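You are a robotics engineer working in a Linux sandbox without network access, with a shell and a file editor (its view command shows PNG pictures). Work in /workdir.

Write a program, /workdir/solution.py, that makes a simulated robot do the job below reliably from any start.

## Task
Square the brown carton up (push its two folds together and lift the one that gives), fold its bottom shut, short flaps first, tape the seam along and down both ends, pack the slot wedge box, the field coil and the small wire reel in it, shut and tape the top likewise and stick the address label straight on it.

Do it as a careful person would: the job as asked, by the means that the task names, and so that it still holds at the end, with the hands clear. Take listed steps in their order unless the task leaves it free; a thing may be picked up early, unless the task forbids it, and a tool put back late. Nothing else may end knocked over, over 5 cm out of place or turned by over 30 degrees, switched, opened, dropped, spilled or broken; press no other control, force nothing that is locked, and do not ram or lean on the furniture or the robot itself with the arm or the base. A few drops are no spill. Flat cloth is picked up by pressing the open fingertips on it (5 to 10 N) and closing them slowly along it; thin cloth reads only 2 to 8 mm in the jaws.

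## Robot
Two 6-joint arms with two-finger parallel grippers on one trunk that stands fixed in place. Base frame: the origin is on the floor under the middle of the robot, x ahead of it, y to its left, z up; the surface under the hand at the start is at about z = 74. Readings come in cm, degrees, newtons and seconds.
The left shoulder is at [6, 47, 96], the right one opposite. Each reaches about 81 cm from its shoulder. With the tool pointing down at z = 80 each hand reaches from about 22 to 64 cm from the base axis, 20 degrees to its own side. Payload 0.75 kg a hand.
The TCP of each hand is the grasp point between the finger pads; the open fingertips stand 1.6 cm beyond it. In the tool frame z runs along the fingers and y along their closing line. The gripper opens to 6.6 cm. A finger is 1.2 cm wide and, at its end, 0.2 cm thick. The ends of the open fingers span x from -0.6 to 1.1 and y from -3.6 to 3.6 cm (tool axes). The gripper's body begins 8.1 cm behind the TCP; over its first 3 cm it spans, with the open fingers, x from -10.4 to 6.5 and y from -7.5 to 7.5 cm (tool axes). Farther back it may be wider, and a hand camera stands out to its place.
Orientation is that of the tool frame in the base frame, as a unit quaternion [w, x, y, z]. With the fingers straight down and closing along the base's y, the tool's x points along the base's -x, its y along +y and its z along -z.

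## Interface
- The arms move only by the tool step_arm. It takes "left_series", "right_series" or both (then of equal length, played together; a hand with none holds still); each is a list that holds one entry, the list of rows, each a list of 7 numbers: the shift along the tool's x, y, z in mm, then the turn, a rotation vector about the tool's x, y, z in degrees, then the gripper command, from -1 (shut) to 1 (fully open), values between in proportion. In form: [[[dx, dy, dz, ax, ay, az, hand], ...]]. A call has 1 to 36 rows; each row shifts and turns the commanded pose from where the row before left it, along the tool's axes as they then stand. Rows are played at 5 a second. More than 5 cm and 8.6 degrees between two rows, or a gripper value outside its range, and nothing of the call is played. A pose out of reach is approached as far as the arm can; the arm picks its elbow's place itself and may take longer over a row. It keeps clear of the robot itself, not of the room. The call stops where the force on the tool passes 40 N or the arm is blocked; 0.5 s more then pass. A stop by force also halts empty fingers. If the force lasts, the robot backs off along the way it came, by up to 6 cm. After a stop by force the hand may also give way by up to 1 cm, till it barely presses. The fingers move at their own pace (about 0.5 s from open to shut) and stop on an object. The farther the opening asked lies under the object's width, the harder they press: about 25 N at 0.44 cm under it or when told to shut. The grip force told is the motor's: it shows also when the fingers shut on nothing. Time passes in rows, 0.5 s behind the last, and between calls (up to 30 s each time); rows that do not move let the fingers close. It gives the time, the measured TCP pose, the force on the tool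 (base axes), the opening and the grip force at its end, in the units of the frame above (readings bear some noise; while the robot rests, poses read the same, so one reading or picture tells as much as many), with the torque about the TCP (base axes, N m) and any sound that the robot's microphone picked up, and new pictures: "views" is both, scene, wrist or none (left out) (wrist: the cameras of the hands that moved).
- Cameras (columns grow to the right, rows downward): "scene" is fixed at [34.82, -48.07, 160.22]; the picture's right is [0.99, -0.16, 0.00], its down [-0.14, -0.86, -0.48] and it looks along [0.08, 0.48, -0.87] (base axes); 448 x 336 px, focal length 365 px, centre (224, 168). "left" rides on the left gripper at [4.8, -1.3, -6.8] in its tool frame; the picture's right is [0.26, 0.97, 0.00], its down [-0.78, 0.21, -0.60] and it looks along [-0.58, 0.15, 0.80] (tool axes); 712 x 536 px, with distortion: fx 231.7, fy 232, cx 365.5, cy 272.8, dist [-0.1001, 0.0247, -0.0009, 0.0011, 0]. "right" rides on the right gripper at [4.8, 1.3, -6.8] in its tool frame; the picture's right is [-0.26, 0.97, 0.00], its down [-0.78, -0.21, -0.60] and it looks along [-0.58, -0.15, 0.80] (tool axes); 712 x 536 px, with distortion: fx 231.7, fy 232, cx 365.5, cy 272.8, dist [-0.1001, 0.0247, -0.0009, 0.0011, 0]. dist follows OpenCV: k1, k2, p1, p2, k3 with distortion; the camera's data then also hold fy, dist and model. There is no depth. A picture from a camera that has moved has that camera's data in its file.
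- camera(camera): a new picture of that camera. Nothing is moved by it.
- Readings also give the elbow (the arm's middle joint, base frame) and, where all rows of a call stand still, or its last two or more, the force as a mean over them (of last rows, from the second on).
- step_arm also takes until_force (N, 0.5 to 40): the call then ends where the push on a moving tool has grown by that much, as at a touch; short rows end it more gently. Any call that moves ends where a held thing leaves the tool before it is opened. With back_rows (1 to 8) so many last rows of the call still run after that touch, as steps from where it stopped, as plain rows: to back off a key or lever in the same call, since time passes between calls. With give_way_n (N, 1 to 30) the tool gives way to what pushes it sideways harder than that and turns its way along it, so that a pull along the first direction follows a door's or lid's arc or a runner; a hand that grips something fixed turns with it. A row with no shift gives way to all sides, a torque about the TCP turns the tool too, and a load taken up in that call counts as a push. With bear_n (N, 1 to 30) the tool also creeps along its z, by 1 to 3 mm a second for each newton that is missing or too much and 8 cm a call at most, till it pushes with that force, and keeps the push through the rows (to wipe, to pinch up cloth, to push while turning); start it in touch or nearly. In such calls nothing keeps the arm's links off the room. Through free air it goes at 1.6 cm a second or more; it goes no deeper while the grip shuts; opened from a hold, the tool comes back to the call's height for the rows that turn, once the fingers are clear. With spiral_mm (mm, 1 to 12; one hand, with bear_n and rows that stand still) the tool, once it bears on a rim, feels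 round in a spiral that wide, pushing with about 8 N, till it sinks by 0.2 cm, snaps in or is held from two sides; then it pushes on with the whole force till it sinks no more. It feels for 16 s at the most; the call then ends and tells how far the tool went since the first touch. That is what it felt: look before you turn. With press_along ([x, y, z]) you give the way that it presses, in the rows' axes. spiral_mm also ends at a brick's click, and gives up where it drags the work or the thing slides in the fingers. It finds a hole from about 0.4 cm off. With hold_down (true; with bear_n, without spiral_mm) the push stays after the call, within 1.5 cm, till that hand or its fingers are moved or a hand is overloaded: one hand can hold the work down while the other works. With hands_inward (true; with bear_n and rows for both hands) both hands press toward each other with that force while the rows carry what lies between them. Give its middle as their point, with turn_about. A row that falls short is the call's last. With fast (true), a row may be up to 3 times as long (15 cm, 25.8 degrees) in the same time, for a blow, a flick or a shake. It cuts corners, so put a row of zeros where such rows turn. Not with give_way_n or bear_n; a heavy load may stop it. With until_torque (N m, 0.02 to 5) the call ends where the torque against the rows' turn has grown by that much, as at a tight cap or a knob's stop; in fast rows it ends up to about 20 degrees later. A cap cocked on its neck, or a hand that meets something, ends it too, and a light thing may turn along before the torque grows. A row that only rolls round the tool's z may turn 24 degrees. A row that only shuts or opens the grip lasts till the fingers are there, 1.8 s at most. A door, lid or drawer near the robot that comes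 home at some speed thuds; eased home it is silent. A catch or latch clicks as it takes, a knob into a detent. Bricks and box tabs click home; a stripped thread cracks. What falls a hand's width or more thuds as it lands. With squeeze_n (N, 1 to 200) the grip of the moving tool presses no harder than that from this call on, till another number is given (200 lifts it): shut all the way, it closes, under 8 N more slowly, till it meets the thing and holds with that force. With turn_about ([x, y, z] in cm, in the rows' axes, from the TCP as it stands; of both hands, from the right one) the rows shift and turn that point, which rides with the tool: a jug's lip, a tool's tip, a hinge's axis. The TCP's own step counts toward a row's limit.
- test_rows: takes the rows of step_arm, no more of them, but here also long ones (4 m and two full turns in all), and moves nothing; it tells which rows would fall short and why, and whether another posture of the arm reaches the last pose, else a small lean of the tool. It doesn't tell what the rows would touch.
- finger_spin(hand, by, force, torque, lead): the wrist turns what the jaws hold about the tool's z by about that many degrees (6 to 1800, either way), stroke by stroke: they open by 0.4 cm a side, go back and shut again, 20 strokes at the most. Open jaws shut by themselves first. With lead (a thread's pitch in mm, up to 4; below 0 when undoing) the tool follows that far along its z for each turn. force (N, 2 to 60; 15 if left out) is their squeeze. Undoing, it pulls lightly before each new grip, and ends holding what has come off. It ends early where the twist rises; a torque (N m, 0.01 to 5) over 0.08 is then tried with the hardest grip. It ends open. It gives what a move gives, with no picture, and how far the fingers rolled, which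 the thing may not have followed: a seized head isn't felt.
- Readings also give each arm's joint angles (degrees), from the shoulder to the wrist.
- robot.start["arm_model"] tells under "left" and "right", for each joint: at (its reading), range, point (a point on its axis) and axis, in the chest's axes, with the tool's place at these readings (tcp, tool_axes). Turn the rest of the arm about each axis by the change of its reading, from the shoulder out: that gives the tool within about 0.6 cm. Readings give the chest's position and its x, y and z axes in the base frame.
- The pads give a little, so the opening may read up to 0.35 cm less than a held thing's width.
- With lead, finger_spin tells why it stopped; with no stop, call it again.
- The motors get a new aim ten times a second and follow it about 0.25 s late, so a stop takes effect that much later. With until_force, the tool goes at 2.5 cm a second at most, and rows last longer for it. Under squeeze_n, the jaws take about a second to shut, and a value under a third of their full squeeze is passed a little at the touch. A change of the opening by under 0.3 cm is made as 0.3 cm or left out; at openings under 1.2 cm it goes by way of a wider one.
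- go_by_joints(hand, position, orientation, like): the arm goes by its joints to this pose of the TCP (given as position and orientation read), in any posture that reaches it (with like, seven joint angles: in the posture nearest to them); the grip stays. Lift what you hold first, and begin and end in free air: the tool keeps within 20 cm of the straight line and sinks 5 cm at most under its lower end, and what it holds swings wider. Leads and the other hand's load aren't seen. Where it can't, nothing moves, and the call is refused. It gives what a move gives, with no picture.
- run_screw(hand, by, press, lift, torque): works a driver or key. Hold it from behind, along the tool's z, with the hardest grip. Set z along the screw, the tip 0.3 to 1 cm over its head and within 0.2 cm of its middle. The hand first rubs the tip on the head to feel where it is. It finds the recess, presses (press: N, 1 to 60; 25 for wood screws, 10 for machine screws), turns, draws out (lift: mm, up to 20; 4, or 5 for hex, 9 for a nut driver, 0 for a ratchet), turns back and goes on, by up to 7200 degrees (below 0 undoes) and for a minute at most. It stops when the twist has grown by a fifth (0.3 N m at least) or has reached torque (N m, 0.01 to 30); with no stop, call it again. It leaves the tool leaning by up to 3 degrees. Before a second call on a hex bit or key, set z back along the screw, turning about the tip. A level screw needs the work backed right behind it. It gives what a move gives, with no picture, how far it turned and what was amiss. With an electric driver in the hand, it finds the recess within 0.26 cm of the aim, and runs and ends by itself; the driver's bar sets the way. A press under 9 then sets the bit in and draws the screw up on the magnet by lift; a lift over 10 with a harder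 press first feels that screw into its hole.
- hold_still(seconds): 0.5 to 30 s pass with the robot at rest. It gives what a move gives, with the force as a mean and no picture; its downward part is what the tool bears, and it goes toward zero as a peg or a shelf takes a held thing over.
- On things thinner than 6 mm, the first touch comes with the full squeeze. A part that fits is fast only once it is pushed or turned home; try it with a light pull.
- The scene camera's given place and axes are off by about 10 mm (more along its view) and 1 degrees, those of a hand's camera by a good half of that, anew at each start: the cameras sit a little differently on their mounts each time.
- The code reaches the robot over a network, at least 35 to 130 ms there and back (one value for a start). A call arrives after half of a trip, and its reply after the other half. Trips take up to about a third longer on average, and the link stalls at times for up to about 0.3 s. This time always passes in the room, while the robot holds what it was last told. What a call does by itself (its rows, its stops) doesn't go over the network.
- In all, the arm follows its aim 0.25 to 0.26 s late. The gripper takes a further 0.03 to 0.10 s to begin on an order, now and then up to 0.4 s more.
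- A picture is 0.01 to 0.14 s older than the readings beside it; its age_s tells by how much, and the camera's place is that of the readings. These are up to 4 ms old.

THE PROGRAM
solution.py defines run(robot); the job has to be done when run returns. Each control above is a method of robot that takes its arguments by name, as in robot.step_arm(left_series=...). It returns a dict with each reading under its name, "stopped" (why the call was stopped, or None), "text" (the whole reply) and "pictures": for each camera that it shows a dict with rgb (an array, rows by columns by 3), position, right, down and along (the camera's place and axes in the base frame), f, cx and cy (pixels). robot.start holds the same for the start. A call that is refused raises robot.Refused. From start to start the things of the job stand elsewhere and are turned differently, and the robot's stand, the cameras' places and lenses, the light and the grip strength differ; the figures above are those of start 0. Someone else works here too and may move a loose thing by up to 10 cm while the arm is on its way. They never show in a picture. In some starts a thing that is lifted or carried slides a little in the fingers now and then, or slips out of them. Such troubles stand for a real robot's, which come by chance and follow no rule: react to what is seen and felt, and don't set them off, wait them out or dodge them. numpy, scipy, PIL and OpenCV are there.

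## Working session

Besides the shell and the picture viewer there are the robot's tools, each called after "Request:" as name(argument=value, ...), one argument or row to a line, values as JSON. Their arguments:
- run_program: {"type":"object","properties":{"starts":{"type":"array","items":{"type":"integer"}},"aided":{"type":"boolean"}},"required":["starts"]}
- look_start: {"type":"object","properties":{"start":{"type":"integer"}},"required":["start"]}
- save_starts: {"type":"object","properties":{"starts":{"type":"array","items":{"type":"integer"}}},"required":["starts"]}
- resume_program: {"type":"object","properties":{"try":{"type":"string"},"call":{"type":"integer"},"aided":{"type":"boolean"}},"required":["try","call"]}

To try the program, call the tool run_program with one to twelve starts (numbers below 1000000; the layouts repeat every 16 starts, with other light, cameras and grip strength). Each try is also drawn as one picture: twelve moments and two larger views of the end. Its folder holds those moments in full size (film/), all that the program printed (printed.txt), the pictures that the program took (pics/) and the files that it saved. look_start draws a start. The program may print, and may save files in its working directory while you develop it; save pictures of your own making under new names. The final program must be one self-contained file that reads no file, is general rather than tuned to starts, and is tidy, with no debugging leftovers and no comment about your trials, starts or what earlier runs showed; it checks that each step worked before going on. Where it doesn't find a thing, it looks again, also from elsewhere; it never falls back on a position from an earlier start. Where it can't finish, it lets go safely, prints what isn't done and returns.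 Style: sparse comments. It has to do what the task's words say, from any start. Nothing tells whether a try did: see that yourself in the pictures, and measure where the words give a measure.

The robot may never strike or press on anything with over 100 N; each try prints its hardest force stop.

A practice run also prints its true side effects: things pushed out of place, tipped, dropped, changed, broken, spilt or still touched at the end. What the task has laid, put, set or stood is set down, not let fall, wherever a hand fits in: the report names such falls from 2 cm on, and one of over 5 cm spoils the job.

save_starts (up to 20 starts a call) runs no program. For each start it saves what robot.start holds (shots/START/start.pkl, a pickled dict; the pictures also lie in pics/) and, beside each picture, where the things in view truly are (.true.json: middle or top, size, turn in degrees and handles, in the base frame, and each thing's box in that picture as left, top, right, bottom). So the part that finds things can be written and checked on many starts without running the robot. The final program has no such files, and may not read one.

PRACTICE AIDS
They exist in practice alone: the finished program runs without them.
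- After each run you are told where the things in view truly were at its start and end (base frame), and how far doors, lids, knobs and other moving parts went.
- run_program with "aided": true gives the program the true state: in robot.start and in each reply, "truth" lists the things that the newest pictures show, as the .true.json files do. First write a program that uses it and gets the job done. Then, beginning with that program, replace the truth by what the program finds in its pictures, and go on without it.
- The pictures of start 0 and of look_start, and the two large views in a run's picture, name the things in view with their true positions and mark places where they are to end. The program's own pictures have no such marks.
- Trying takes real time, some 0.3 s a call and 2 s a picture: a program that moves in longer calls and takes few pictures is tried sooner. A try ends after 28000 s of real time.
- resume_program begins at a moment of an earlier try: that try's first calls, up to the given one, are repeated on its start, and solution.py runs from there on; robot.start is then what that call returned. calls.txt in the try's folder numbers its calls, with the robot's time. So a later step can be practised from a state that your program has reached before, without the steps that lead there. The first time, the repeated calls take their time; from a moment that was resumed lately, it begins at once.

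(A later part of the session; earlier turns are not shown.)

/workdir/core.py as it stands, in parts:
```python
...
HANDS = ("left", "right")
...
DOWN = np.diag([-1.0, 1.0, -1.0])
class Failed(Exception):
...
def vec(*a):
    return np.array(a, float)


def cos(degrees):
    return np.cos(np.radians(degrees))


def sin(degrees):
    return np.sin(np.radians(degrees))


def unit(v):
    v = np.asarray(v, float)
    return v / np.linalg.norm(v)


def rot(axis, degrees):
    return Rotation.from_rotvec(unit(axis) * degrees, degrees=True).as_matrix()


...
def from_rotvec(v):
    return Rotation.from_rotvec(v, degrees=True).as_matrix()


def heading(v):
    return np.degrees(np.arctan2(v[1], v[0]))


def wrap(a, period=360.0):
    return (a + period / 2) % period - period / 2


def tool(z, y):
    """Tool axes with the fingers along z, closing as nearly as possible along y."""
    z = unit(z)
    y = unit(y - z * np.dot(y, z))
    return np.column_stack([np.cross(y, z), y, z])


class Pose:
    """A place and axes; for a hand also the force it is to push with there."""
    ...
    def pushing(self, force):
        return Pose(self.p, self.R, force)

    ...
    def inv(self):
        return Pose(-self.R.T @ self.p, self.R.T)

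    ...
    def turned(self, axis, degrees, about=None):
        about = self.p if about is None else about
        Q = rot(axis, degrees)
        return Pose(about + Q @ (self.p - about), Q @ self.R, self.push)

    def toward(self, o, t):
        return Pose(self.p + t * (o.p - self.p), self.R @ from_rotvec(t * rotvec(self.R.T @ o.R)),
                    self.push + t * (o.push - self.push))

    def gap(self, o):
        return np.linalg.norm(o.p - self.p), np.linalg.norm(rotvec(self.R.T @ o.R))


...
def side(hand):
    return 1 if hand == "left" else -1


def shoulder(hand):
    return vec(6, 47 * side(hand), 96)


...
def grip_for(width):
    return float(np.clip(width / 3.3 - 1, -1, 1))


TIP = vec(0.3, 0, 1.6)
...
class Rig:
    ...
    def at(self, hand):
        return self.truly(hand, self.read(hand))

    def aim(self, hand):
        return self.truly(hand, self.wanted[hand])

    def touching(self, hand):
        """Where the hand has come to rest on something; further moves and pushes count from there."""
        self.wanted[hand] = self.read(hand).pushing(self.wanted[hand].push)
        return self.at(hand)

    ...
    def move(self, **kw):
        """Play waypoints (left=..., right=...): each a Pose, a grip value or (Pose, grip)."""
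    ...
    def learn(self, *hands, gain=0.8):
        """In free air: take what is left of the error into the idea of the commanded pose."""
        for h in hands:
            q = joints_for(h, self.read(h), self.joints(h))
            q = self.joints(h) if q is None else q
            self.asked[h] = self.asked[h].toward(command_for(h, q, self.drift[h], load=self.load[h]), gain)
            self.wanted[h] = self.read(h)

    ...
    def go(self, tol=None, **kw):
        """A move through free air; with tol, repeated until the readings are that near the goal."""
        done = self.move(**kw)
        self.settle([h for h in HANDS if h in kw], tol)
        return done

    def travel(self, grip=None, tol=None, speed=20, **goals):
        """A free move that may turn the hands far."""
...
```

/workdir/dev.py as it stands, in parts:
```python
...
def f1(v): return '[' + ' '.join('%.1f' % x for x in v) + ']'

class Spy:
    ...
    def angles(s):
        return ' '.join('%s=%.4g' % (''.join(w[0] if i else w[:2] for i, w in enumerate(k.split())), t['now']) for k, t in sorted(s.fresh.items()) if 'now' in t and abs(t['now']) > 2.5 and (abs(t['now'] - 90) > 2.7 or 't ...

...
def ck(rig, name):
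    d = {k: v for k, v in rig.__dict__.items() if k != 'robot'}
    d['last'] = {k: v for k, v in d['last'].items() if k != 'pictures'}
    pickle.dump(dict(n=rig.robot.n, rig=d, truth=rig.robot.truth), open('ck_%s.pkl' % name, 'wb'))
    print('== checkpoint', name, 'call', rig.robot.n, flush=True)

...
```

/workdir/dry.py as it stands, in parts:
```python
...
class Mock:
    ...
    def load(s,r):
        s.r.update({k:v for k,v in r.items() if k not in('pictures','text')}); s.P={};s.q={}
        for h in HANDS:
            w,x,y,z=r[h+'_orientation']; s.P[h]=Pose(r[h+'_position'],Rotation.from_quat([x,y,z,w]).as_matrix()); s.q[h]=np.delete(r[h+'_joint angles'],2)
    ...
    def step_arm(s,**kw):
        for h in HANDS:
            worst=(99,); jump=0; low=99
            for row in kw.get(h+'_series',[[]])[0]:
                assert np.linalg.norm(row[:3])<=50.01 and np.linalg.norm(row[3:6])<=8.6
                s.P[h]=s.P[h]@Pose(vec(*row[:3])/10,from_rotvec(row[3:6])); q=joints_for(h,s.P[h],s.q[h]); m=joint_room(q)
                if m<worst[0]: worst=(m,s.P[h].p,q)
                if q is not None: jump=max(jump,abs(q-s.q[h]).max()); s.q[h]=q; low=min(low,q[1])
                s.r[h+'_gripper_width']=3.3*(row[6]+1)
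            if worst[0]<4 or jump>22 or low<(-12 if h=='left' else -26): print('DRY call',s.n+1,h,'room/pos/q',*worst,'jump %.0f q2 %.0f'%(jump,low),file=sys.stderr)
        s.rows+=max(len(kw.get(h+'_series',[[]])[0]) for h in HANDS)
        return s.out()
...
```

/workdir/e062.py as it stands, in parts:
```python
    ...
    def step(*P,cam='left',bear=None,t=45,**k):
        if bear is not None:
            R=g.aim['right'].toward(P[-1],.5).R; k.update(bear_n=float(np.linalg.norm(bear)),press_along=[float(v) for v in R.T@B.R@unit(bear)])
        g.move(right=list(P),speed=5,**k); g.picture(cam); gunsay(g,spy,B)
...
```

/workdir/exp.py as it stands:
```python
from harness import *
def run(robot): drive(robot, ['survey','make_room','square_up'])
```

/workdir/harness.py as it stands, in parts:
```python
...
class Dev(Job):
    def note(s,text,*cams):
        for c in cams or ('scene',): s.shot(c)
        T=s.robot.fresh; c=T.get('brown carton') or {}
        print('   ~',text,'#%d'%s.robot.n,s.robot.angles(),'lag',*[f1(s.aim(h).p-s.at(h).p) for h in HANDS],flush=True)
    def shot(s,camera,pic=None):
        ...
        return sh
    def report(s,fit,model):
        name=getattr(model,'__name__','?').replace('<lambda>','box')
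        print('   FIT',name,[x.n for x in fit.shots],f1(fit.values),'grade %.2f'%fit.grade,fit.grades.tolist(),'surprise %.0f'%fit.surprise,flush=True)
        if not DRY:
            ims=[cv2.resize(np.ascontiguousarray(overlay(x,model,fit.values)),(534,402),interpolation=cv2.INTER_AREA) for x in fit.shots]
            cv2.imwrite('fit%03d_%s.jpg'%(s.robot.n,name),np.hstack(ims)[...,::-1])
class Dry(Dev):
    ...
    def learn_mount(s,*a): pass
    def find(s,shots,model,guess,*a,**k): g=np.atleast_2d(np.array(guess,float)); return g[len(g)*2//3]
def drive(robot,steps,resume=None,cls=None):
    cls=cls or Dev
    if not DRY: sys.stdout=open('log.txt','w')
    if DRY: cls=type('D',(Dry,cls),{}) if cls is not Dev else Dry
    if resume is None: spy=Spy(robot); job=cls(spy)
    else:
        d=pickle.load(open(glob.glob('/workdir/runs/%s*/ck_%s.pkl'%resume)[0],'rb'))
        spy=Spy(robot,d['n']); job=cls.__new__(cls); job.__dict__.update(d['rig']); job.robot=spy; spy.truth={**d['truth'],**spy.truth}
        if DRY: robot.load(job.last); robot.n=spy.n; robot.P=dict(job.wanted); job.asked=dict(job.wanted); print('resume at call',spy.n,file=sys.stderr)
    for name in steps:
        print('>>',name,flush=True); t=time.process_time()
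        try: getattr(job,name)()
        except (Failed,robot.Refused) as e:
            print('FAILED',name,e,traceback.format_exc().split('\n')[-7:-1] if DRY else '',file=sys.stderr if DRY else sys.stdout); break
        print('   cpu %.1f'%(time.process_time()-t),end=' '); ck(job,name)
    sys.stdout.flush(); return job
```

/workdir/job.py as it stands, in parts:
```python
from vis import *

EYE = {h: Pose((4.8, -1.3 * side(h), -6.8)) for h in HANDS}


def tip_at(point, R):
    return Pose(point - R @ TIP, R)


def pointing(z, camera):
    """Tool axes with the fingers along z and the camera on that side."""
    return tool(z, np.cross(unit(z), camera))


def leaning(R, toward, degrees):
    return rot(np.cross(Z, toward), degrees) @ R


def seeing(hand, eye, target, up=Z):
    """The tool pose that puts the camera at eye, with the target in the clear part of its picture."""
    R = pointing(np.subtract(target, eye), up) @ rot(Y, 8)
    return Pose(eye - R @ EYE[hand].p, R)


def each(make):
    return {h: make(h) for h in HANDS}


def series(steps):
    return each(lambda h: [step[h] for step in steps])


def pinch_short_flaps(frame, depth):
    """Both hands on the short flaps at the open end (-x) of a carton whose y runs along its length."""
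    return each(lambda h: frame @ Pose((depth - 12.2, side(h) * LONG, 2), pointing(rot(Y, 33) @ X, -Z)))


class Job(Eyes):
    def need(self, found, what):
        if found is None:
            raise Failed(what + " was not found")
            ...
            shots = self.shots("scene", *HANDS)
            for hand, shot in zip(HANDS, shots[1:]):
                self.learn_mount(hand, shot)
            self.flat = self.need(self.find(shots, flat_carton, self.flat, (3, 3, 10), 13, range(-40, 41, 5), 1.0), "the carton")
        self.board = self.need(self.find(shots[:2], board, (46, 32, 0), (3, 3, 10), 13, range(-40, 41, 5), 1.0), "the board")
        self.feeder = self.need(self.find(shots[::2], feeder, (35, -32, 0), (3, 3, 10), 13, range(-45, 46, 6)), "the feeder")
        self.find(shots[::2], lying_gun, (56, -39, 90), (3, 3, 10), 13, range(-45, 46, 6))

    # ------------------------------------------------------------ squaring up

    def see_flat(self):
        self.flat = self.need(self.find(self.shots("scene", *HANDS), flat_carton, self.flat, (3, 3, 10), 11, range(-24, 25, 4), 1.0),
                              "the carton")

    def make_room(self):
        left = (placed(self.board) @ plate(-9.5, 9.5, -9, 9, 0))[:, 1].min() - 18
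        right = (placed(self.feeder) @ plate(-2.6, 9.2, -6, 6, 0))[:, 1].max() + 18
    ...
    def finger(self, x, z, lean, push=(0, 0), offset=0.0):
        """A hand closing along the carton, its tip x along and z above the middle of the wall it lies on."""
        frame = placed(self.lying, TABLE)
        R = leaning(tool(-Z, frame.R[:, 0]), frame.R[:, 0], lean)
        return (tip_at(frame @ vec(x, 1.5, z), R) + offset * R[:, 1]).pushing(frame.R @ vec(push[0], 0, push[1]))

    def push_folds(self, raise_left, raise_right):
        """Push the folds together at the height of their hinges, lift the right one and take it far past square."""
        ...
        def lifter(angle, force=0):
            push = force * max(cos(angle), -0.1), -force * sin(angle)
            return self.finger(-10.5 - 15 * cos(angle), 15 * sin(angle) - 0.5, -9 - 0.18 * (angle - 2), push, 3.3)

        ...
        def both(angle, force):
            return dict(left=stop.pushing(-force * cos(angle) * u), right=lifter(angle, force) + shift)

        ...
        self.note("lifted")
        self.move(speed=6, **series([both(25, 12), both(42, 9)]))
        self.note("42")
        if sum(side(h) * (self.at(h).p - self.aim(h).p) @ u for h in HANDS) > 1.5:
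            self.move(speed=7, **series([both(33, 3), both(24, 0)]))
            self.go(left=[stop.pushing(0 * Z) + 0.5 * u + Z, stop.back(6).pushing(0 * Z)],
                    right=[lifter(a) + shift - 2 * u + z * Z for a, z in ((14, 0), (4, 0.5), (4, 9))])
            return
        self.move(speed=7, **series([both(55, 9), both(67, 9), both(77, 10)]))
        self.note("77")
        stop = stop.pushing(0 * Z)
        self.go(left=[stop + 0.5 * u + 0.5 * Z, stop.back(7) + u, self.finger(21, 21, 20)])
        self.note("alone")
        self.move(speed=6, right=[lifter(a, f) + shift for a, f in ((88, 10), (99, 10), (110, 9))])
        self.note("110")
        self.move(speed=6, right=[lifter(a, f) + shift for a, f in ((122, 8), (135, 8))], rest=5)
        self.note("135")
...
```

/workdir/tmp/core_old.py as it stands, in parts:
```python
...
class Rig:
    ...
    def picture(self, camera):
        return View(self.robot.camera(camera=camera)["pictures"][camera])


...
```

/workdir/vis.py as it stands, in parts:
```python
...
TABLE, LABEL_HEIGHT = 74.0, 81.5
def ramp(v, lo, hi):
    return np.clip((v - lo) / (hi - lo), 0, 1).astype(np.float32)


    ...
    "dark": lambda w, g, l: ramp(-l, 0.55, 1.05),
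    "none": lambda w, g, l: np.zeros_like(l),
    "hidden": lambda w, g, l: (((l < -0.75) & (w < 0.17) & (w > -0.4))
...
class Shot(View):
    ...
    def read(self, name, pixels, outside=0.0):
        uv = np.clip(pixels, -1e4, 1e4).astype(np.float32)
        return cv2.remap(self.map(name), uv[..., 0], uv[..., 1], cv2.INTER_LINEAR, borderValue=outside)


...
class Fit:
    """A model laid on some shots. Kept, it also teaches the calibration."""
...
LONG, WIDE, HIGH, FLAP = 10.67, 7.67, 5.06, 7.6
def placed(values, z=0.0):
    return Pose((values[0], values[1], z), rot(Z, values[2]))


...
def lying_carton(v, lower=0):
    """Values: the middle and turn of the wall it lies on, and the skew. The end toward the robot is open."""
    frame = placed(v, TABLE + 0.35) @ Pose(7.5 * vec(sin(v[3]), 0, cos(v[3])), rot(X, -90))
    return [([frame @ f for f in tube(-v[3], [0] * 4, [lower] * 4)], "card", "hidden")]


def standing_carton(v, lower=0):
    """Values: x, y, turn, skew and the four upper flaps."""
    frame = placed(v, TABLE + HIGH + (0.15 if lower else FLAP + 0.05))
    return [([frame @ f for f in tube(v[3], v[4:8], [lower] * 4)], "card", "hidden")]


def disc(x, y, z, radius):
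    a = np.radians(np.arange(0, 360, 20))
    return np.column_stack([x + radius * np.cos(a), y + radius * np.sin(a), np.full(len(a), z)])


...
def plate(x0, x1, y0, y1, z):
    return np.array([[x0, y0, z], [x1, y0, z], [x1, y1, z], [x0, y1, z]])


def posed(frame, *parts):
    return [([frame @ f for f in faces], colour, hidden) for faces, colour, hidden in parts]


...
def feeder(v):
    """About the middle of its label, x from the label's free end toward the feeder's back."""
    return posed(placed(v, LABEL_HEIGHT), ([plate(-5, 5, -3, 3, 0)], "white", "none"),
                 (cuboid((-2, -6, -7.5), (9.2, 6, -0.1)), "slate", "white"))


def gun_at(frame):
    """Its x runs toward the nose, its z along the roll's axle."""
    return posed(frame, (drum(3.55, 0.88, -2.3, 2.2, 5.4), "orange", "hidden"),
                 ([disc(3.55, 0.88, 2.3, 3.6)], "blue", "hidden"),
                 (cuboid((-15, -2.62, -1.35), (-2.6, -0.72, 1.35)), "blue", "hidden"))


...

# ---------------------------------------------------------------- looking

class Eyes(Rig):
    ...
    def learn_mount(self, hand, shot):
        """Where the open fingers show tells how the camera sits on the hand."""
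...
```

View /workdir/tmp/a.png

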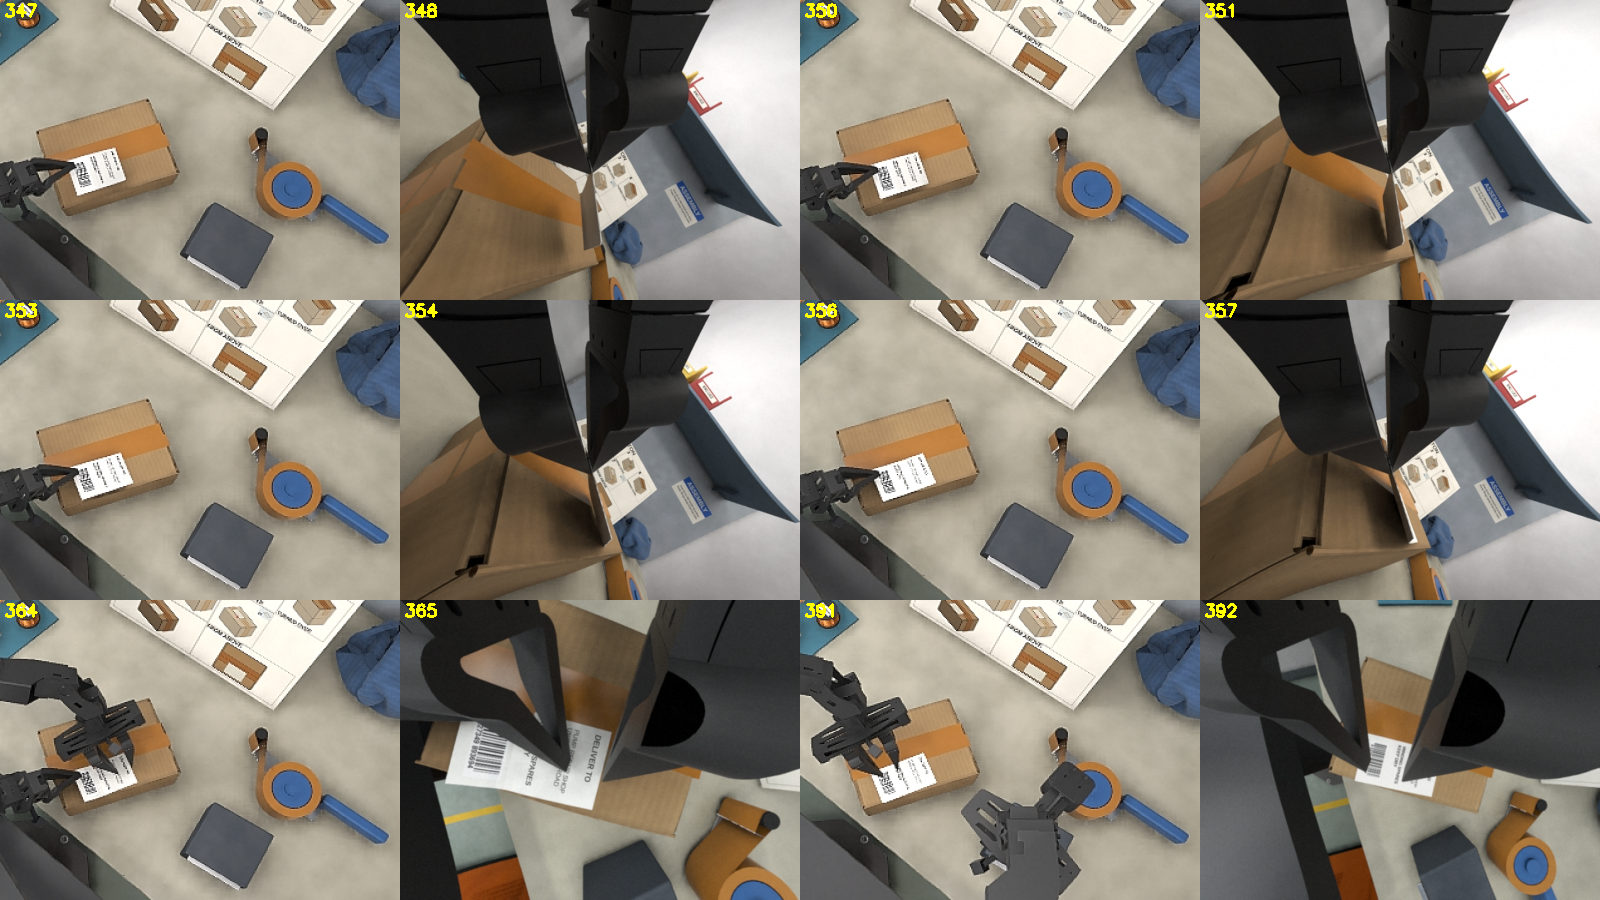

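```bash
cd /workdir && python3 - <<'EOF'
s=open('vis.py').read()
s=s.replace('''    "none": lambda''','''    "coal": lambda w, g, l: ramp(-l, 0.45, 0.85) * ramp(w, -0.55, -0.38) * ramp(-w, -0.4, -0.2),
    "warm": lambda w, g, l: w,
    "none": lambda''')
s=s.replace('''# ---------------------------------------------------------------- looking
''','''def wedge_box(v, floor):
    return posed(placed(v, floor + 3), ([plate(-4.25, 4.25, -2.1, -0.95, 0)], "green", "hidden"),
                 ([plate(-4.25, 4.25, -0.95, 2.1, 0)], "white", "hidden"))


def coil(v, floor):
    top = disc(0, 0, 0, 0.9) @ rot(Z, 10)
    return posed(placed(v, floor + 3.2), ([top + np.sign(top.round(3)) * (1.7, 1.2, 0)], "cream", "hidden"))


def reel(v, floor):
    return posed(placed(v, floor + 3.8), ([disc(0, 0, 0, 2.6)], "coal", "none"),
                 ([plate(-1.4, 1.4, -0.5, 0.5, 0)], "white", "none"))


def label_at(frame):
    return posed(frame, ([plate(-5, 5, -3, 3, 0)], "white", "hidden"))


# ---------------------------------------------------------------- looking
''')
open('vis.py','w').write(s)

s=open('job.py').read()
head='''from vis import *

EYE = {h: Pose((4.8, -1.3 * side(h), -6.8)) for h in HANDS}
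WORK = vec(35.5, -4, 147)
ROLLER = vec(14.15, -5.05, 0)
# name, model, height, grip's place along it, and the fingertips' place in the carton
GOODS = (("the slot wedge box", wedge_box, 3.0, -0.8, (3.2, 3.0)),
         ("the field coil", coil, 3.2, 0.5, (-3.0, 3.0)),
         ("the small wire reel", reel, 3.8, 0.0, (-1.8, -3.5)))


def tip_at(point, R):
    return Pose(point - R @ TIP, R)


def pointing(z, camera):
    """Tool axes with the fingers along z and the camera on that side."""
    return tool(z, np.cross(unit(z), camera))


def leaning(R, toward, degrees):
    return rot(np.cross(Z, toward), degrees) @ R


def downward(closing, lean_x=0, lean_y=0):
    return rot(X, -lean_y) @ rot(Y, lean_x) @ tool(-Z, closing)


def seeing(hand, eye, target, up=Z):
    """The tool pose that puts the camera at eye, with the target in the clear part of its picture."""
    R = pointing(np.subtract(target, eye), up) @ rot(Y, 8)
    return Pose(eye - R @ EYE[hand].p, R)


def each(make):
    return {h: make(h) for h in HANDS}


def series(steps):
    return each(lambda h: [step[h] for step in steps])


def raised(poses, cm):
    return {h: pose + cm * Z for h, pose in poses.items()}


def offset(v):
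    return Pose(v[:3], from_rotvec(v[3:6]))


GRIP = Pose((-6, -1.67, 0), pointing(rot(Y, -45) @ -Z, X))


class Job(Eyes):
    lower = 0

    def need(self, found, what):
        if found is None:
            raise Failed(what + " was not found")
        return found

    def rise(self, height, *hands):
        low = {h: self.aim(h).pushing(0 * Z) for h in hands or HANDS if self.aim(h).p[2] < height - 0.5}
        if low:
            self.go(speed=16, **{h: pose + (height - pose.p[2]) * Z for h, pose in low.items()})

    def park(self, *hands):
        self.travel(**{h: Pose((32, 30 * side(h), 103), rot(Z, -25 * side(h)) @ DOWN) for h in hands})

    def land(self, **poses):
        """Go on down from these poses until each hand stands on something; gives the hands' heights."""
        hands = list(poses)
        self.move(speed=3, **poses)
        for _ in range(7):
            before = {h: self.at(h).p[2] for h in poses}
            poses = {h: pose - 0.3 * Z for h, pose in poses.items()}
            self.move(speed=3, **poses)
            poses = {h: pose for h, pose in poses.items() if before[h] - self.at(h).p[2] > 0.12}
            if not poses:
                break
        return {h: self.touching(h).p[2] for h in hands}

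    def overlook(self, target, hands, turn=0):
        """Bring the hands' cameras to where they look down on the target from their own sides."""
        self.rise(min(target[2] + 20, 101), *hands)
        ways = {h: rot(Z, side(h) * turn) @ unit((shoulder(h) - target) * (1, 1, 0)) for h in hands}
        self.travel(**{h: seeing(h, target + 18 * way + 23 * Z, target, way) for h, way in ways.items()})

    def look(self, what, hands, height, model, guesses, doubt, radius=10, turns=range(-18, 19, 6), cell=1.0, least=0.6):
        """Find a thing from where the hands are, else from elsewhere."""
        for turn in (0, -35, None):
            found = self.find(self.shots("scene", *hands), model, guesses, doubt, radius, turns, cell, least)
            if found is not None or turn is None:
                return self.need(found, what)
            self.overlook(vec(*np.atleast_2d(guesses)[0, :2], height), hands, turn)
            radius, turns = 14, range(-90, 90, 8)

    def approach(self, hover, look, grip):
        """Go to the poses that hover gives and look from there, until the thing is where it was thought to be."""
        for _ in range(4):
            self.travel(grip=grip, **hover())
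            look()
            gaps = np.array([self.at(h).gap(pose) for h, pose in hover().items()])
            if np.all(gaps < (3, 14)):
                return
        raise Failed("a thing did not stay in its place")

    # ------------------------------------------------------------ the first look

    def survey(self):
        for camera in ("scene",) + HANDS:
            shot = self.shot(camera, self.robot.start["pictures"][camera])
            if camera in HANDS:
                self.learn_mount(camera, shot)
        self.flat, seen, turns = vec(43, 0, 90), [], range(-42, 43, 6)
        for eye, target, up in ((vec(30, 30, 110), vec(42, 12, 74), -X), (vec(38, 14, 108), vec(45, 14, 74), vec(-1, 0.6, 0))):
            mirror = lambda h, p: p * (1, side(h), 1)
            self.travel(**each(lambda h: seeing(h, mirror(h, eye), mirror(h, target), mirror(h, up))))
            seen += self.shots("scene", *HANDS)
            for hand, shot in zip(HANDS, seen[-2:]):
                self.learn_mount(hand, shot)
            self.flat = self.need(self.find(seen[-3:], flat_carton, self.flat, (3, 3, 10), 13, turns, 1.0), "the carton")

        def locate(what, hand, model, guess, turns=turns):
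            found = self.find(seen[1 + HANDS.index(hand)::3], model, guess, (3, 3, 10), 13, turns, 0.7)
            return self.look(what, [hand], TABLE + 3, model, guess, (3, 3, 10), 13, turns, 0.7) if found is None else found

        self.board = locate("the board", "left", board, (46, 32, 0))
        self.feeder = locate("the label feeder", "right", feeder, (35, -32, 0))
        self.gun = locate("the tape gun", "right", lying_gun, (56, -39, 90))
        self.goods = {name: locate(name, "left", lambda v: model(v, TABLE + 0.6), self.board - (0, 0, 90), (-10, 0, 10))
                      for name, model, *_ in GOODS}

'''
i=s.index("    # ------------------------------------------------------------ squaring up"); j=s.index("        self.move(speed=7, **series([both(55, 9)")
mid=s[i:j]
tail='''
        def guard(angle, height, lean):
            """The left hand climbs the rising wall, so that it can stay until the wall is upright."""
            return self.finger(11.15 - height * cos(angle) / sin(angle), 0.1 + height, lean) + (stop.p - home["left"].p)

        self.move(speed=7, **series([both(55, 9), both(66, 9)]))
        self.move(speed=6, left=[guard(75, 1.0, 35), guard(85, 2.4, 42), guard(95, 3.2, 47)],
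                  right=[lifter(a, 10) + shift for a in (75, 85, 95)])
        self.note("95")
        self.go(left=[guard(95, 3.2, 47).back(7) + u, self.finger(23, 21, 25)])
        self.note("alone")
        self.move(speed=6, right=[lifter(a, f) + shift for a, f in ((104, 10), (114, 9), (125, 8), (137, 8))], rest=15)
        self.note("135")
        self.go(speed=7, right=[lifter(a) + shift + (135 - a) / 40 * Z for a in (126, 114, 102, 90)] + [lifter(85) + 9 * Z])

    def see_lying(self, skews=None, overlook=True):
        if overlook:
            self.rise(98)
            self.travel(grip=0.4, **each(lambda h: seeing(h, vec(25, self.lying[1] + side(h) * 12 - 3, 104), vec(*self.lying[:2], 80), -X)))
        guesses = [np.r_[self.lying[:3], skew] for skew in skews or self.lying[3:]]
        self.lying = self.look("the carton", HANDS, TABLE + 8, lambda v: lying_carton(v, self.lower), guesses, (3, 3, 10, 12))

    def square_up(self):
        for raises in ((0.17, 0.83), (0.1, 0.7), (0.25, 0.95), (0.17, 0.8)):
            self.push_folds(*raises)
            self.see_lying((-88, -70, -50, -35, -20, -5, 10))
            if self.lying[3] > -30:
                return
            self.flat = vec(*(placed(self.lying) @ vec(-7.5, 0, 0))[:2], self.lying[2])
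            self.make_room()
        raise Failed("the carton did not open")

    # ------------------------------------------------------------ moving the open carton

    @property
    def top(self):
        """The frame in the plane of the upper seam, x along it."""
        return placed(self.box, TABLE + 2 * HIGH + 0.15 + (0.15 if self.lower else FLAP + 0.05))

    def see_box(self, flaps=None, hands=HANDS):
        guess = self.box if flaps is None else np.r_[self.box[:4], flaps]
        self.box = self.look("the carton", hands, self.top.p[2], lambda v: standing_carton(v, self.lower), guess,
                             (3, 3, 10, 5, 15, 15, 15, 15))

    def stand_up(self):
        """Take the lying carton by the short flaps at its near end and stand it on the other end."""
        def pinch(frame, depth, skew=0):
            R = pointing(rot(Y, 33) @ X, -Z)
            return each(lambda h: frame @ Pose((depth - 12.2, side(h) * LONG + 2 * sin(skew), 2), R))

        def lying():
            skew = self.lying[3]
            return Pose(placed(self.lying, TABLE + 0.35) @ (7.5 * vec(sin(skew), 0, cos(skew))), rot(Z, self.lying[2] - 90))

        self.travel(grip=0.4, **raised(pinch(lying(), -2.5), 10))
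        self.approach(lambda: pinch(lying(), -2.5, self.lying[3]), lambda: self.see_lying(overlook=False), 0.4)
        start, half = lying(), self.top.p[2] - TABLE - HIGH - 0.15
        goal = Pose((33.5, 0, 0), rot(Y, 90))
        self.move(speed=6, **pinch(start, 1.3, self.lying[3]))
        self.move(left=-1, right=-1, rest=3)

        def carried(t, lift=1.5):
            frame = start.toward(goal, t)
            frame.p[2] = TABLE + lift + 7.85 * cos(90 * t) + half * sin(90 * t)
            return pinch(frame, 1.3)

        self.move(speed=8, spin=25, **series([carried(t / 5) for t in range(6)] + [carried(1, 0)]))
        self.note("upright")
        self.move(left=0.4, right=0.4, rest=2)
        self.go(**each(lambda h: self.aim(h).turned(Y, -20) + 6 * Z))
        self.box = vec(*goal.p[:2], 90, -self.lying[3], 0, 0, 0, 0)

    def on_long_flaps(self, height, out=0.0, top=None):
        def hand(h):
            across = WIDE + out - 5.9 * np.tan(np.radians(self.box[6 + side(h)]))
            return (top or self.top) @ Pose((side(h) * 4, -side(h) * across, height), downward(-Y, side(h) * 15))
        return each(hand)

    def set_in_place(self):
        """Carry it by its long flaps to where the tape gun reaches both ends."""
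        for attempt in range(3):
            self.approach(lambda: self.on_long_flaps(12.5), self.see_box, 0.2)
            if np.all(np.abs(self.box[:3] - WORK) < (1.5, 2, 5)):
                return
            start, goal = self.top, placed(WORK, self.top.p[2])
            self.go(speed=7, **series([self.on_long_flaps(10), self.on_long_flaps(5.9)]))
            self.move(left=-1, right=-1, rest=3)
            way = [self.on_long_flaps(6.9, top=start.toward(goal, t / 3)) for t in range(4)]
            self.move(speed=8, spin=20, **series(way + [self.on_long_flaps(5.9, top=goal)]))
            self.box[:3] = WORK
            self.move(left=0.2, right=0.2, rest=2)
            self.go(**self.on_long_flaps(12.5))
        raise Failed("the carton could not be set in place")

    def spread(self):
        """Bend the long flaps outward, to make room for the hand."""
        self.go(speed=7, **each(lambda h: (self.on_long_flaps(5.9)[h], -0.1)))
        self.box[[5, 7]] = 0
        self.move(speed=6, **series([self.on_long_flaps(5.9, out) for out in (1.5, 4.8)]))
        self.go(speed=8, **series([self.on_long_flaps(5.9, 1.6), self.on_long_flaps(13, 2.4)]))
        self.box[[5, 7]] = -18

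    def turn_over(self):
        """Clamped by its end walls, above its middle, the carton swings round and is laid on its side."""
        def clamp(frame, out, force=0):
            def hand(h):
                inward, slope = -side(h) * Y, 53 + 3 * side(h)
                R = pointing(inward * cos(slope) - Z * sin(slope), Z) @ rot(Z, side(h) * 90)
                return (frame @ Pose(-(10.8 + out) * inward - 1.6 * R[:, 2], R)).pushing(frame.R @ inward * force)
            return each(hand)

        def start():
            return Pose(self.top @ vec(0, 3.2, -5.4), rot(Z, self.box[2] - 90) @ rot(Y, -45))

        self.approach(lambda: raised(clamp(start(), 5), 7), self.see_box, -1)
        self.go(tol=0.3, **clamp(start(), 3))
        self.move(speed=3, **clamp(start(), 0.9, 8), rest=1)

        def carried(t, lift=1.2):
            middle = start().p + t * (vec(44, 1, 0) - start().p)
            middle[2] = TABLE + lift + 10.6 * sin(90 * t) + 12.5 * cos(90 * t)
            return Pose(middle, rot(Z, (self.box[2] - 90) * (1 - t ** 1.5)) @ rot(Y, 90 * t - 45))

        self.move(speed=8, spin=20, **series([clamp(carried(t / 8), 0.9 - 0.09 * t, 8 + 0.4 * t) for t in range(9)]))
        self.note("hanging")
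        self.move(speed=5, **series([clamp(carried(1, -0.3), 0.2, 11), clamp(carried(1, 0), 2.5)]))
        self.go(**raised(clamp(carried(1, 0), 5), 9))
        self.lying, self.lower = vec(44, 1, 90, 0), 90
        self.see_lying()

    # ------------------------------------------------------------ folding

    def fold_short_flaps(self):
        """Each open hand pushes a flap in with one finger, then pinches it against the wall to crease it."""
        def hands(along, height, width=6.6, lean=0, force=0):
            def hand(h):
                pose = self.top @ tip_at(vec(side(h) * (along + width / 2), 0, height), downward(X, 0, -side(h) * lean))
                return pose.pushing(self.top.R @ vec(-side(h) * force, 0, -force))
            return each(hand)

        def pushed(angle):
            return hands(10.15 - 4.9 * sin(angle) + 0.9 * cos(angle), 4.9 * cos(angle) + 0.3 * sin(angle) - 0.4,
                         lean=8 * max(0, 1 - angle / 60), force=1.5 * min(1, angle / 20))

        self.approach(lambda: hands(13, 9.5, lean=14), self.see_box, 1)
        self.go(tol=0.3, **hands(13, 4.5, lean=8))
        self.move(speed=7, **series([pushed(a) for a in (8, 20, 33, 45, 58, 70, 83, 95)] + [hands(5.3, -3.6)]))
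        self.note("in")
        for width, along in ((4, 7.2), (2.3, 8.6), (1.0, 9.7)):
            self.move(speed=4, rest=1, **each(lambda h: (hands(along, -3.6, width)[h], grip_for(width))))
        self.note("creased")
        self.move(rest=1, **each(lambda h: (hands(5.3, -3.4)[h], 1)))
        self.go(**hands(5.5, 9))
        self.box[[3, 4, 6]] = 0, 90, 90

    def fold_long_flaps(self):
        def pushed(angle, out=0.0):
            def hand(h):
                inward = vec(0, side(h) * cos(angle), -sin(angle))
                point = vec(0, -side(h) * (7.4 - 5.2 * sin(angle)), 5.2 * cos(angle) - 0.2) - (0.6 + out) * inward
                force = 0 if out else 4 * np.clip(angle / 30, 0, 1) + 3 * (angle > 85)
                return (self.top @ tip_at(point, downward(X, 0, -side(h) * 32))).pushing(self.top.R @ inward * force)
            return each(hand)

        first = min(self.box[5], self.box[7], 0)
        self.approach(lambda: raised(pushed(first, 2.5), 5), self.see_box, 1)
        self.go(tol=0.3, **pushed(first, 2))
        self.move(speed=7, **series([pushed(a) for a in np.linspace(first + 8, 97, 9)]))
        self.note("long")
        self.go(speed=8, **series([pushed(70, 0.5), pushed(45, 2.5), pushed(35, 9)]))
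        self.box[[5, 7]] = 46
        self.see_box()

    def fold(self):
        self.fold_short_flaps()
        self.fold_long_flaps()
        if min(self.box[5], self.box[7]) < 25:
            raise Failed("the long flaps did not fold")

    # ------------------------------------------------------------ taping

    def gun_grip(self):
        """The grip on the lying gun, rolled about the handle if the arm is too short for it."""
        frame = placed(self.gun, TABLE + 2.9)
        for roll in range(0, 30, 3):
            pose = frame @ GRIP.turned(X, -roll)
            if np.linalg.norm(pose.back(20).p - shoulder("right")) < 58.5:
                break
        return pose

    def take_gun(self):
        def see():
            self.gun = self.look("the tape gun", ["right"], TABLE + 3, lying_gun, self.gun, (3, 3, 10), 11, cell=0.7)

        self.approach(lambda: dict(right=self.gun_grip() + 11 * Z), see, 0.5)
        grip = self.gun_grip()
        self.go(right=grip + 3 * Z, tol=0.3)
        self.go(right=grip, speed=5, tol=0.3)
        self.move(right=-1, rest=3)
        self.hold_gun(GRIP)
        self.move(right=grip + 8 * Z, speed=6)
        self.go(right=grip + 20 * Z)
        if self.width("right") < 1.5:
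            raise Failed("the tape gun was not gripped")

    def hold_gun(self, held):
        self.held, self.load["right"] = held, (4.5, held.inv() @ vec(2, 0, 0), held.inv() @ ROLLER)

    def rolling(self, along, height, tilt, push=0, press=0):
        """The right hand, with the gun's roller there in the seam's frame and its handle tilted forward."""
        nose = -vec(sin(tilt), 0, cos(tilt))
        R = np.column_stack([nose, np.cross(Y, nose), Y])
        return (self.top @ Pose(vec(along, 0, height) - R @ ROLLER, R) @ self.held).pushing(self.top.R @ vec(push, 0, -press))

    def see_gun_in_hand(self):
        gun = self.at("right") @ self.held.inv()
        shots = self.shots("scene", *HANDS)
        model = lambda v: gun_at(gun @ offset(v))
        fit = Fit(self.errors, shots, model, np.zeros(6), (0.7, 0.7, 0.7, 3, 4, 3))
        self.report(fit, model)

    def tape(self):
        def astride(height, force=0):
            return (self.top @ tip_at(vec(3, 0, height), downward(-Y, 35))).pushing(-force * Z)

        def beside(height, force=0, across=-4.8):
            return (self.top @ tip_at(vec(-1, across, height), downward(X, 0, -35))).pushing(-force * Z)

        def bear(pose, force):
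            R = self.aim("right").toward(pose, 0.5).R
            self.move(right=pose, speed=5, bear_n=force, press_along=[float(v) for v in R.T @ -Z])
            self.note("bear", "left")

        G = self.rolling
        self.rise(self.top.p[2] + 10)
        self.take_gun()
        self.travel(grip=1, left=astride(9))
        self.move(left=[astride(4, 1), astride(2, 3), astride(0.5, 8), astride(0, 14)], speed=6)
        self.travel(right=G(-18, 4, 0), speed=14)
        self.box[4:] = 90
        self.see_gun_in_hand()
        self.note("start", "left")
        self.go(right=[G(-15, 0, 0), G(-14, -5.5, 0)], tol=0.4)
        self.move(speed=5, right=[G(-11.7, -5.5, 0), G(-11.7, -5.5, 0, 7)])
        self.note("wall", "left")
        self.move(speed=5, right=[G(-11.7, 0, 0, 7), G(-11.5, 2, 0, 4), G(-10.3, 3, 0, 2), G(-8, 2.8, 0, 1), G(-7.5, 1.2, 0, 1, 7)])
        self.note("landed", "left")
        bear(G(-4, 1.2, 5, 0, 7), 3)
        self.go(left=[astride(0), astride(0).back(5), astride(0).back(5) - 12 * self.top.R[:, 1]])
        self.travel(left=beside(4, across=-9))
        bear(G(6, 1.2, 42, 0, 7), 2)
        self.go(left=beside(3))
        self.move(left=[beside(0.3, 3), beside(0, 14)], speed=6)
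        bear(G(9, 1.2, 45, 0, 7), 2)
        self.move(speed=5, right=G(13.3, 1.2, 48, 0, 7))
        self.learn("right", gain=1)
        self.go(right=G(13.8, -0.3, 56))
        self.note("beyond")
        self.move(speed=5, right=[G(11.3, -0.3, 56, -8), G(11.3, -4.6, 56, -8)])
        self.note("down")
        self.move(speed=5, right=[G(11.3, -4.6, 38, -8), G(11.3, -4.6, 26, -8)])
        self.note("cut")
        self.move(speed=5, right=G(14.3, -4, 35))
        self.go(right=[G(14.3, 8, 20), G(-5, 12, 0) - 12 * Y])
        self.go(left=[beside(0), beside(5, across=-9)])
        self.travel(left=seeing("left", self.top @ vec(22, -7, 9), self.top @ vec(10.5, 0, -1)))
        self.put_gun_back()
        self.travel(right=seeing("right", self.top @ vec(-22, 7, 9), self.top @ vec(-10.5, 0, -1)))
        self.see_box()
        self.rise(self.top.p[2] + 12)

    def put_gun_back(self):
        grip = self.gun_grip()
        self.travel(right=grip + 16 * Z, speed=14)
        self.go(right=grip + 4 * Z, tol=0.3)
        self.move(right=grip, speed=5)
        self.move(right=0.5, rest=2)
        self.load["right"] = None
        self.go(right=[grip + 3 * Z, grip + 18 * Z])
        self.note("put back")

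    # ------------------------------------------------------------ packing

    def pack(self):
        self.spread()
        self.park("right")
        for good in GOODS:
            self.pack_one(*good)

    def pack_one(self, name, model, height, along, place):
        def grip():
            v = self.goods[name]
            way = rot(Z, 90 + wrap(v[2] - 90, 180))[:, 0]
            return tip_at(vec(v[0], v[1], TABLE + 0.6 + height - 1.8) - along * -way, leaning(pointing(-Z, way), way, 25))

        def see():
            self.goods[name] = self.look(name, ["left"], TABLE + 3, lambda v: model(v, TABLE + 0.6), self.goods[name],
                                         (3, 3, 10), 11, cell=0.5)

        def release():
            R = downward(-Y, 25, 15) if model is reel else downward(-X, -8 * np.sign(place[0]), -25)
            return placed(self.box, TABLE) @ tip_at(vec(*place, height - 0.3), R)

        self.approach(lambda: dict(left=grip() + 10 * Z), see, 1)
        self.go(left=grip() + 4 * Z, tol=0.3)
        self.go(left=grip(), speed=6)
        self.move(left=-1, rest=3)
        self.go(left=grip() + 20 * Z)
        width = self.width("left")
        if width < 3:
            raise Failed(name + " was not gripped")
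        self.approach(lambda: dict(left=release() + 19 * Z), lambda: self.see_box(hands=["left"]), None)
        self.go(left=release() + 15 * Z, tol=0.3)
        self.move(left=release(), speed=8)
        self.note("release")
        self.move(left=grip_for(width + 1.2), rest=2)
        self.go(left=release() + 19 * Z)
        self.note("packed", "left", "scene")

    # ------------------------------------------------------------ the label

    def label(self):
        def pinch(pitch, turn=0):
            return tip_at(vec(-3.4, 0, 0), rot(Z, turn) @ pointing(rot(Y, pitch) @ X, -Y))

        def grip():
            return placed(self.feeder, LABEL_HEIGHT) @ pinch(47, np.clip(-5 - 0.4 * self.feeder[2], -18, 0))

        def see():
            self.feeder = self.look("the label", ["right"], LABEL_HEIGHT, feeder, self.feeder, (3, 3, 10), 11, cell=0.7)

        def dab(along, height, force=0):
            return (self.top @ tip_at(vec(along - 1.5, 2.5, height), downward(X, 15, -36))).pushing(-force * Z)

        self.overlook(vec(*self.feeder[:2], LABEL_HEIGHT - 6), ["right"], 70)
        see()
        self.travel(right=grip().back(3) + 8 * Z, grip=grip_for(3.6))
        self.go(right=grip().back(3), tol=0.3)
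        self.go(right=grip(), speed=4)
        self.move(right=-1, rest=3)
        way = placed(self.feeder).R[:, 0]
        self.go(right=[grip() - way + 2.5 * Z, grip() - way + 6 * Z, grip() + 14 * Z], speed=6)
        self.note("peeled", "scene", "right")
        laid = self.top @ Pose((-1.5, 2.5, 0), rot(Z, 180))
        self.travel(right=laid @ pinch(25) + 8 * Z, left=seeing("left", self.top @ vec(-6, -10, 22), self.top @ vec(-1.5, 2.5, 4), -X))
        hanging = self.at("right") @ pinch(-9).inv()
        model = lambda v: label_at(hanging @ offset(v))
        fit = Fit(self.errors, self.shots("scene", "left"), model, np.zeros(6), (1, 1.5, 1, 8, 10, 15), reach=3)
        self.report(fit, model)
        seen = hanging @ offset(fit.values)
        end = seen @ vec(-3.4, 0, 0)
        hand = self.at("right").turned(Z, wrap(heading(laid.R[:, 0]) - heading(seen.R[:, 0])), end) + (laid @ vec(-3.4, 0, 0) - end)
        self.go(right=hand + 7 * Z, tol=0.3)
        self.note("aligned", "scene", "left")
        self.move(right=hand + 0.8 * Z, speed=4)
        self.travel(left=dab(-1.8, 9), grip=grip_for(2.5))
        self.go(left=dab(-1.8, 3), tol=0.3)
        self.move(left=[dab(-1.8, 0.3, 3), dab(-1.8, 0, 12)], speed=4)
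        self.note("pressed", "scene", "left")
        self.move(right=grip_for(1.4), rest=2)
        tip, back = hand @ TIP, self.top.R[:, 0]
        out = lambda cm, up: hand.turned(laid.R[:, 1], 4 * cm, tip) + cm * back + up * Z
        self.move(right=[out(1, 0.8), out(2.2, 0.8), out(3.5, 0.8)], speed=3)
        self.go(right=out(4.5, 9))
        self.park("right")
        for before, along in ((-1.8, 1.0), (1.0, 3.4)):
            self.go(left=[dab(before, 2.5), dab(along, 2.5)])
            self.move(left=[dab(along, 0.3, 3), dab(along, 0, 9)], speed=5)
        self.go(left=dab(along, 10))
        self.note("done", "scene", "left")
        self.park("left")

    def note(self, text, *cams):
        pass
'''
open('job.py','w').write(head+mid.rstrip('\n')+'\n'+tail)
s=open('job.py').read()
s=s.replace("start, half = lying(), self.top.p[2] - TABLE - HIGH - 0.15","start, half = lying(), HIGH + (0.2 if self.lower else FLAP + 0.05)")
open('job.py','w').write(s)
open('exp.py','w').write('''from harness import *
ALL=['survey','make_room','square_up','stand_up','set_in_place','fold','tape','turn_over','stand_up','set_in_place','pack','fold','tape','label']
def run(robot): drive(robot, ALL)
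''')
s=open('harness.py').read()
s=s.replace("""        print('   ~',text,'#%d'%s.robot.n,s.robot.angles(),'lag',*[f1(s.aim(h).p-s.at(h).p) for h in HANDS],flush=True)""",
"""        print('   ~',text,'#%d'%s.robot.n,s.robot.angles(),'lag',*[f1(s.aim(h).p-s.at(h).p) for h in HANDS],s.extra(text),flush=True)
    def extra(s,text):
        T=s.robot.fresh
        if s.load['right'] is not None and 'blue tape gun' in T:
            t=T['blue tape gun']; G=s.at('right')@s.held.inv(); c=vec(*t['centre']); a=G.R@vec(-9.4,-1.67,0); b=vec(*t['handles'][0])-c
            R=from_rotvec(np.degrees(np.cross(unit(a),unit(b))))@G.R; B=s.true_top()
            return 'ROLLER read %s true %s tq %.1f'%(f1(s.top.inv()@(G@ROLLER)),f1(B.inv()@(c+R@ROLLER)),np.dot(s.last['right_wrist_torque'],B.R[:,1]))
        if text in('release','packed'): return 'GOODS '+' '.join('%s %s/%.0f'%(k[:5],f1(s.true_top().inv()@vec(*t['centre'])+10.3*Z),t['tilt']) for k,t in T.items() if k[:2] in('sl','fi','sm'))
        if 'address label' in T and text in('peeled','aligned','pressed','done'):
            t=T['address label']; B=s.true_top(); return 'LABEL %s yaw %.0f tilt %.0f z %s'%(f1(B.inv()@vec(*t['centre'])),wrap(t['yaw']+90-heading(B.R[:,0]),180),t['tilt'],t.get('foot_top_z'))
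        return ''
    def true_top(s):
        T=s.robot.truth
        if 'left wall' not in T or 'right wall' not in T: return s.top
        l,r=vec(*T['left wall']['centre']),vec(*T['right wall']['centre']); c=(l+r)/2; a=s.box[2]+wrap(heading(l-r)-s.box[2],180)
        return Pose((c[0],c[1],s.top.p[2]),rot(Z,a))""")
s=s.replace("""'surprise %.0f'%fit.surprise,flush=True)""","""'surprise %.0f'%fit.surprise,s.true_of(fit),flush=True)""")
s=s.replace("""    def report(s,fit,model):""","""    def true_of(s,fit):
        T=s.robot.truth; v=fit.values
        if len(v)==8 and 'left wall' in T: B=s.true_top(); return 'TRUE %s %s'%(f1([*B.p[:2],heading(B.R[:,0])%360]),s.robot.angles().split('|')[0])
        if len(v)==3:
            k=min(T,key=lambda k: np.hypot(*(vec(*T[k]['centre'][:2])-v[:2])) if 'centre' in T[k] and 'yaw' in T[k] else 99,default=None)
            if k: return 'TRUE %s %s %.0f'%(k[:9],f1(T[k]['centre'][:2]),T[k]['yaw'])
        if len(v)==4 and 'left wall' in T and 'right wall' in T:
            l,r=vec(*T['left wall']['centre']),vec(*T['right wall']['centre']); return 'TRUE mid %s %.0f %s'%(f1((l+r)/2),90+wrap(heading(l-r)-90,180),s.robot.angles().split('|')[0])
        return ''
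    def report(s,fit,model):""")
s=s.replace("""    for name in steps:
        print('>>',name,flush=True)""","""    for name in steps:
        tag=name+('2' if job.lower and name!='turn_over' else '')
        print('>>',tag,flush=True)""").replace("ck(job,name)","ck(job,tag)")
s=s.replace("""    def find(s,shots,model,guess,*a,**k): g=np.atleast_2d(np.array(guess,float)); return g[len(g)*2//3]""","""    def report(s,*a): pass
    def find(s,shots,model,guess,*a,**k): g=np.atleast_2d(np.array(guess,float)); return g[len(g)*3//4].copy()""")
open('harness.py','w').write(s)
s=open('dry.py').read()
s=s.replace("s.r[h+'_gripper_width']=3.3*(row[6]+1)","s.r[h+'_gripper_width']=3.3*(row[6]+1) if row[6]>-1 else 4")
open('dry.py','w').write(s)
EOF
python3 dry.py 8 2>&1 | tail -30
```

```text
DRY call 1 left room/pos/q 49.27050438009505 [41.7 31.1 98.5] [23.   7.1 95.6  2.  76.7 22.5] jump 2 q2 -13
DRY call 131 left room/pos/q 13.322515956932108 [21.3 10.  96.1] [  70.1   -9.2  143.5 -161.7   16.3  -14.9] jump 62 q2 -20
DRY call 132 left room/pos/q 43.76939166703406 [ 21.2   9.7 103.7] [  71.4  -19.1  134.2  -57.     8.7 -112.8] jump 10 q2 -19
DRY call 269 left room/pos/q 2.534620453102775 [21.3 10.  86. ] [  70.1   13.2  147.5 -172.5   42.3   -2.8] jump 6 q2 13
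DRY call 279 left room/pos/q 3.7151124224881755 [21.3 10.  88.6] [  70.1    6.7  147.3 -171.3   35.6   -4.3] jump 7 q2 -10
FAILED label the left hand cannot reach [46. -1. 98.] ['  File "/workdir/core.py", line 363, in travel', '    for pose in swing(h, self.wanted_joints(h), self.as_read(h, goal)[0])] for h, goal in goals.items()}', '                                                ~~~~~~~~~~~~^^^^^^^^^', '  File "/workdir/core.py", line 263, in as_read', '    raise Failed(f"the {hand} hand cannot reach {np.round(pose.p)}")', 'core.Failed: the left hand cannot reach [46. -1. 98.]']
dry ok: calls 287 rows 1794
```

```bash
cd /workdir && python3 - <<'EOF'
s=open('job.py').read()
s=s.replace("self.top @ vec(22, -7, 9), self.top @ vec(10.5, 0, -1)","self.top @ vec(20, -16, 6), self.top @ vec(9, 0, -2)")
s=s.replace("self.top @ vec(-6, -10, 22), self.top @ vec(-1.5, 2.5, 4), -X)","self.top @ vec(0, -10, 22), self.top @ vec(-1.5, 2.5, 4), Y)")
open('job.py','w').write(s)
EOF
python3 dry.py 8 2>&1 | tail -30
```

```text
DRY call 1 left room/pos/q 49.27050438009505 [41.7 31.1 98.5] [23.   7.1 95.6  2.  76.7 22.5] jump 2 q2 -13
DRY call 130 left room/pos/q 33.05828956297404 [26.3 14.9 94.7] [ 32.8   4.4 144.9 113.2  60.5  28.9] jump 9 q2 -13
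FAILED label the left hand cannot reach [ 41.  -3. 102.] ['  File "/workdir/core.py", line 363, in travel', '    for pose in swing(h, self.wanted_joints(h), self.as_read(h, goal)[0])] for h, goal in goals.items()}', '                                                ~~~~~~~~~~~~^^^^^^^^^', '  File "/workdir/core.py", line 263, in as_read', '    raise Failed(f"the {hand} hand cannot reach {np.round(pose.p)}")', 'core.Failed: the left hand cannot reach [ 41.  -3. 102.]']
dry ok: calls 284 rows 1710
```

```bash
cd /workdir && python3 - <<'EOF'
s=open('job.py').read()
s=s.replace("""        self.travel(right=laid @ pinch(25) + 8 * Z, left=seeing("left", self.top @ vec(0, -10, 22), self.top @ vec(-1.5, 2.5, 4), Y))
""","""        self.overlook(laid.p, ["left"], -50)
        self.travel(right=laid @ pinch(25) + 8 * Z)
""")
open('job.py','w').write(s)
EOF
python3 dry.py 8 2>&1 | tail -30; cat solution.py
```

```text
DRY call 1 left room/pos/q 49.27050438009505 [41.7 31.1 98.5] [23.   7.1 95.6  2.  76.7 22.5] jump 2 q2 -13
DRY call 130 left room/pos/q 33.05828956297404 [26.3 14.9 94.7] [ 32.8   4.4 144.9 113.2  60.5  28.9] jump 9 q2 -13
dry ok: calls 304 rows 1870
import sys; sys.path.insert(0,'/workdir')
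from exp import run
```

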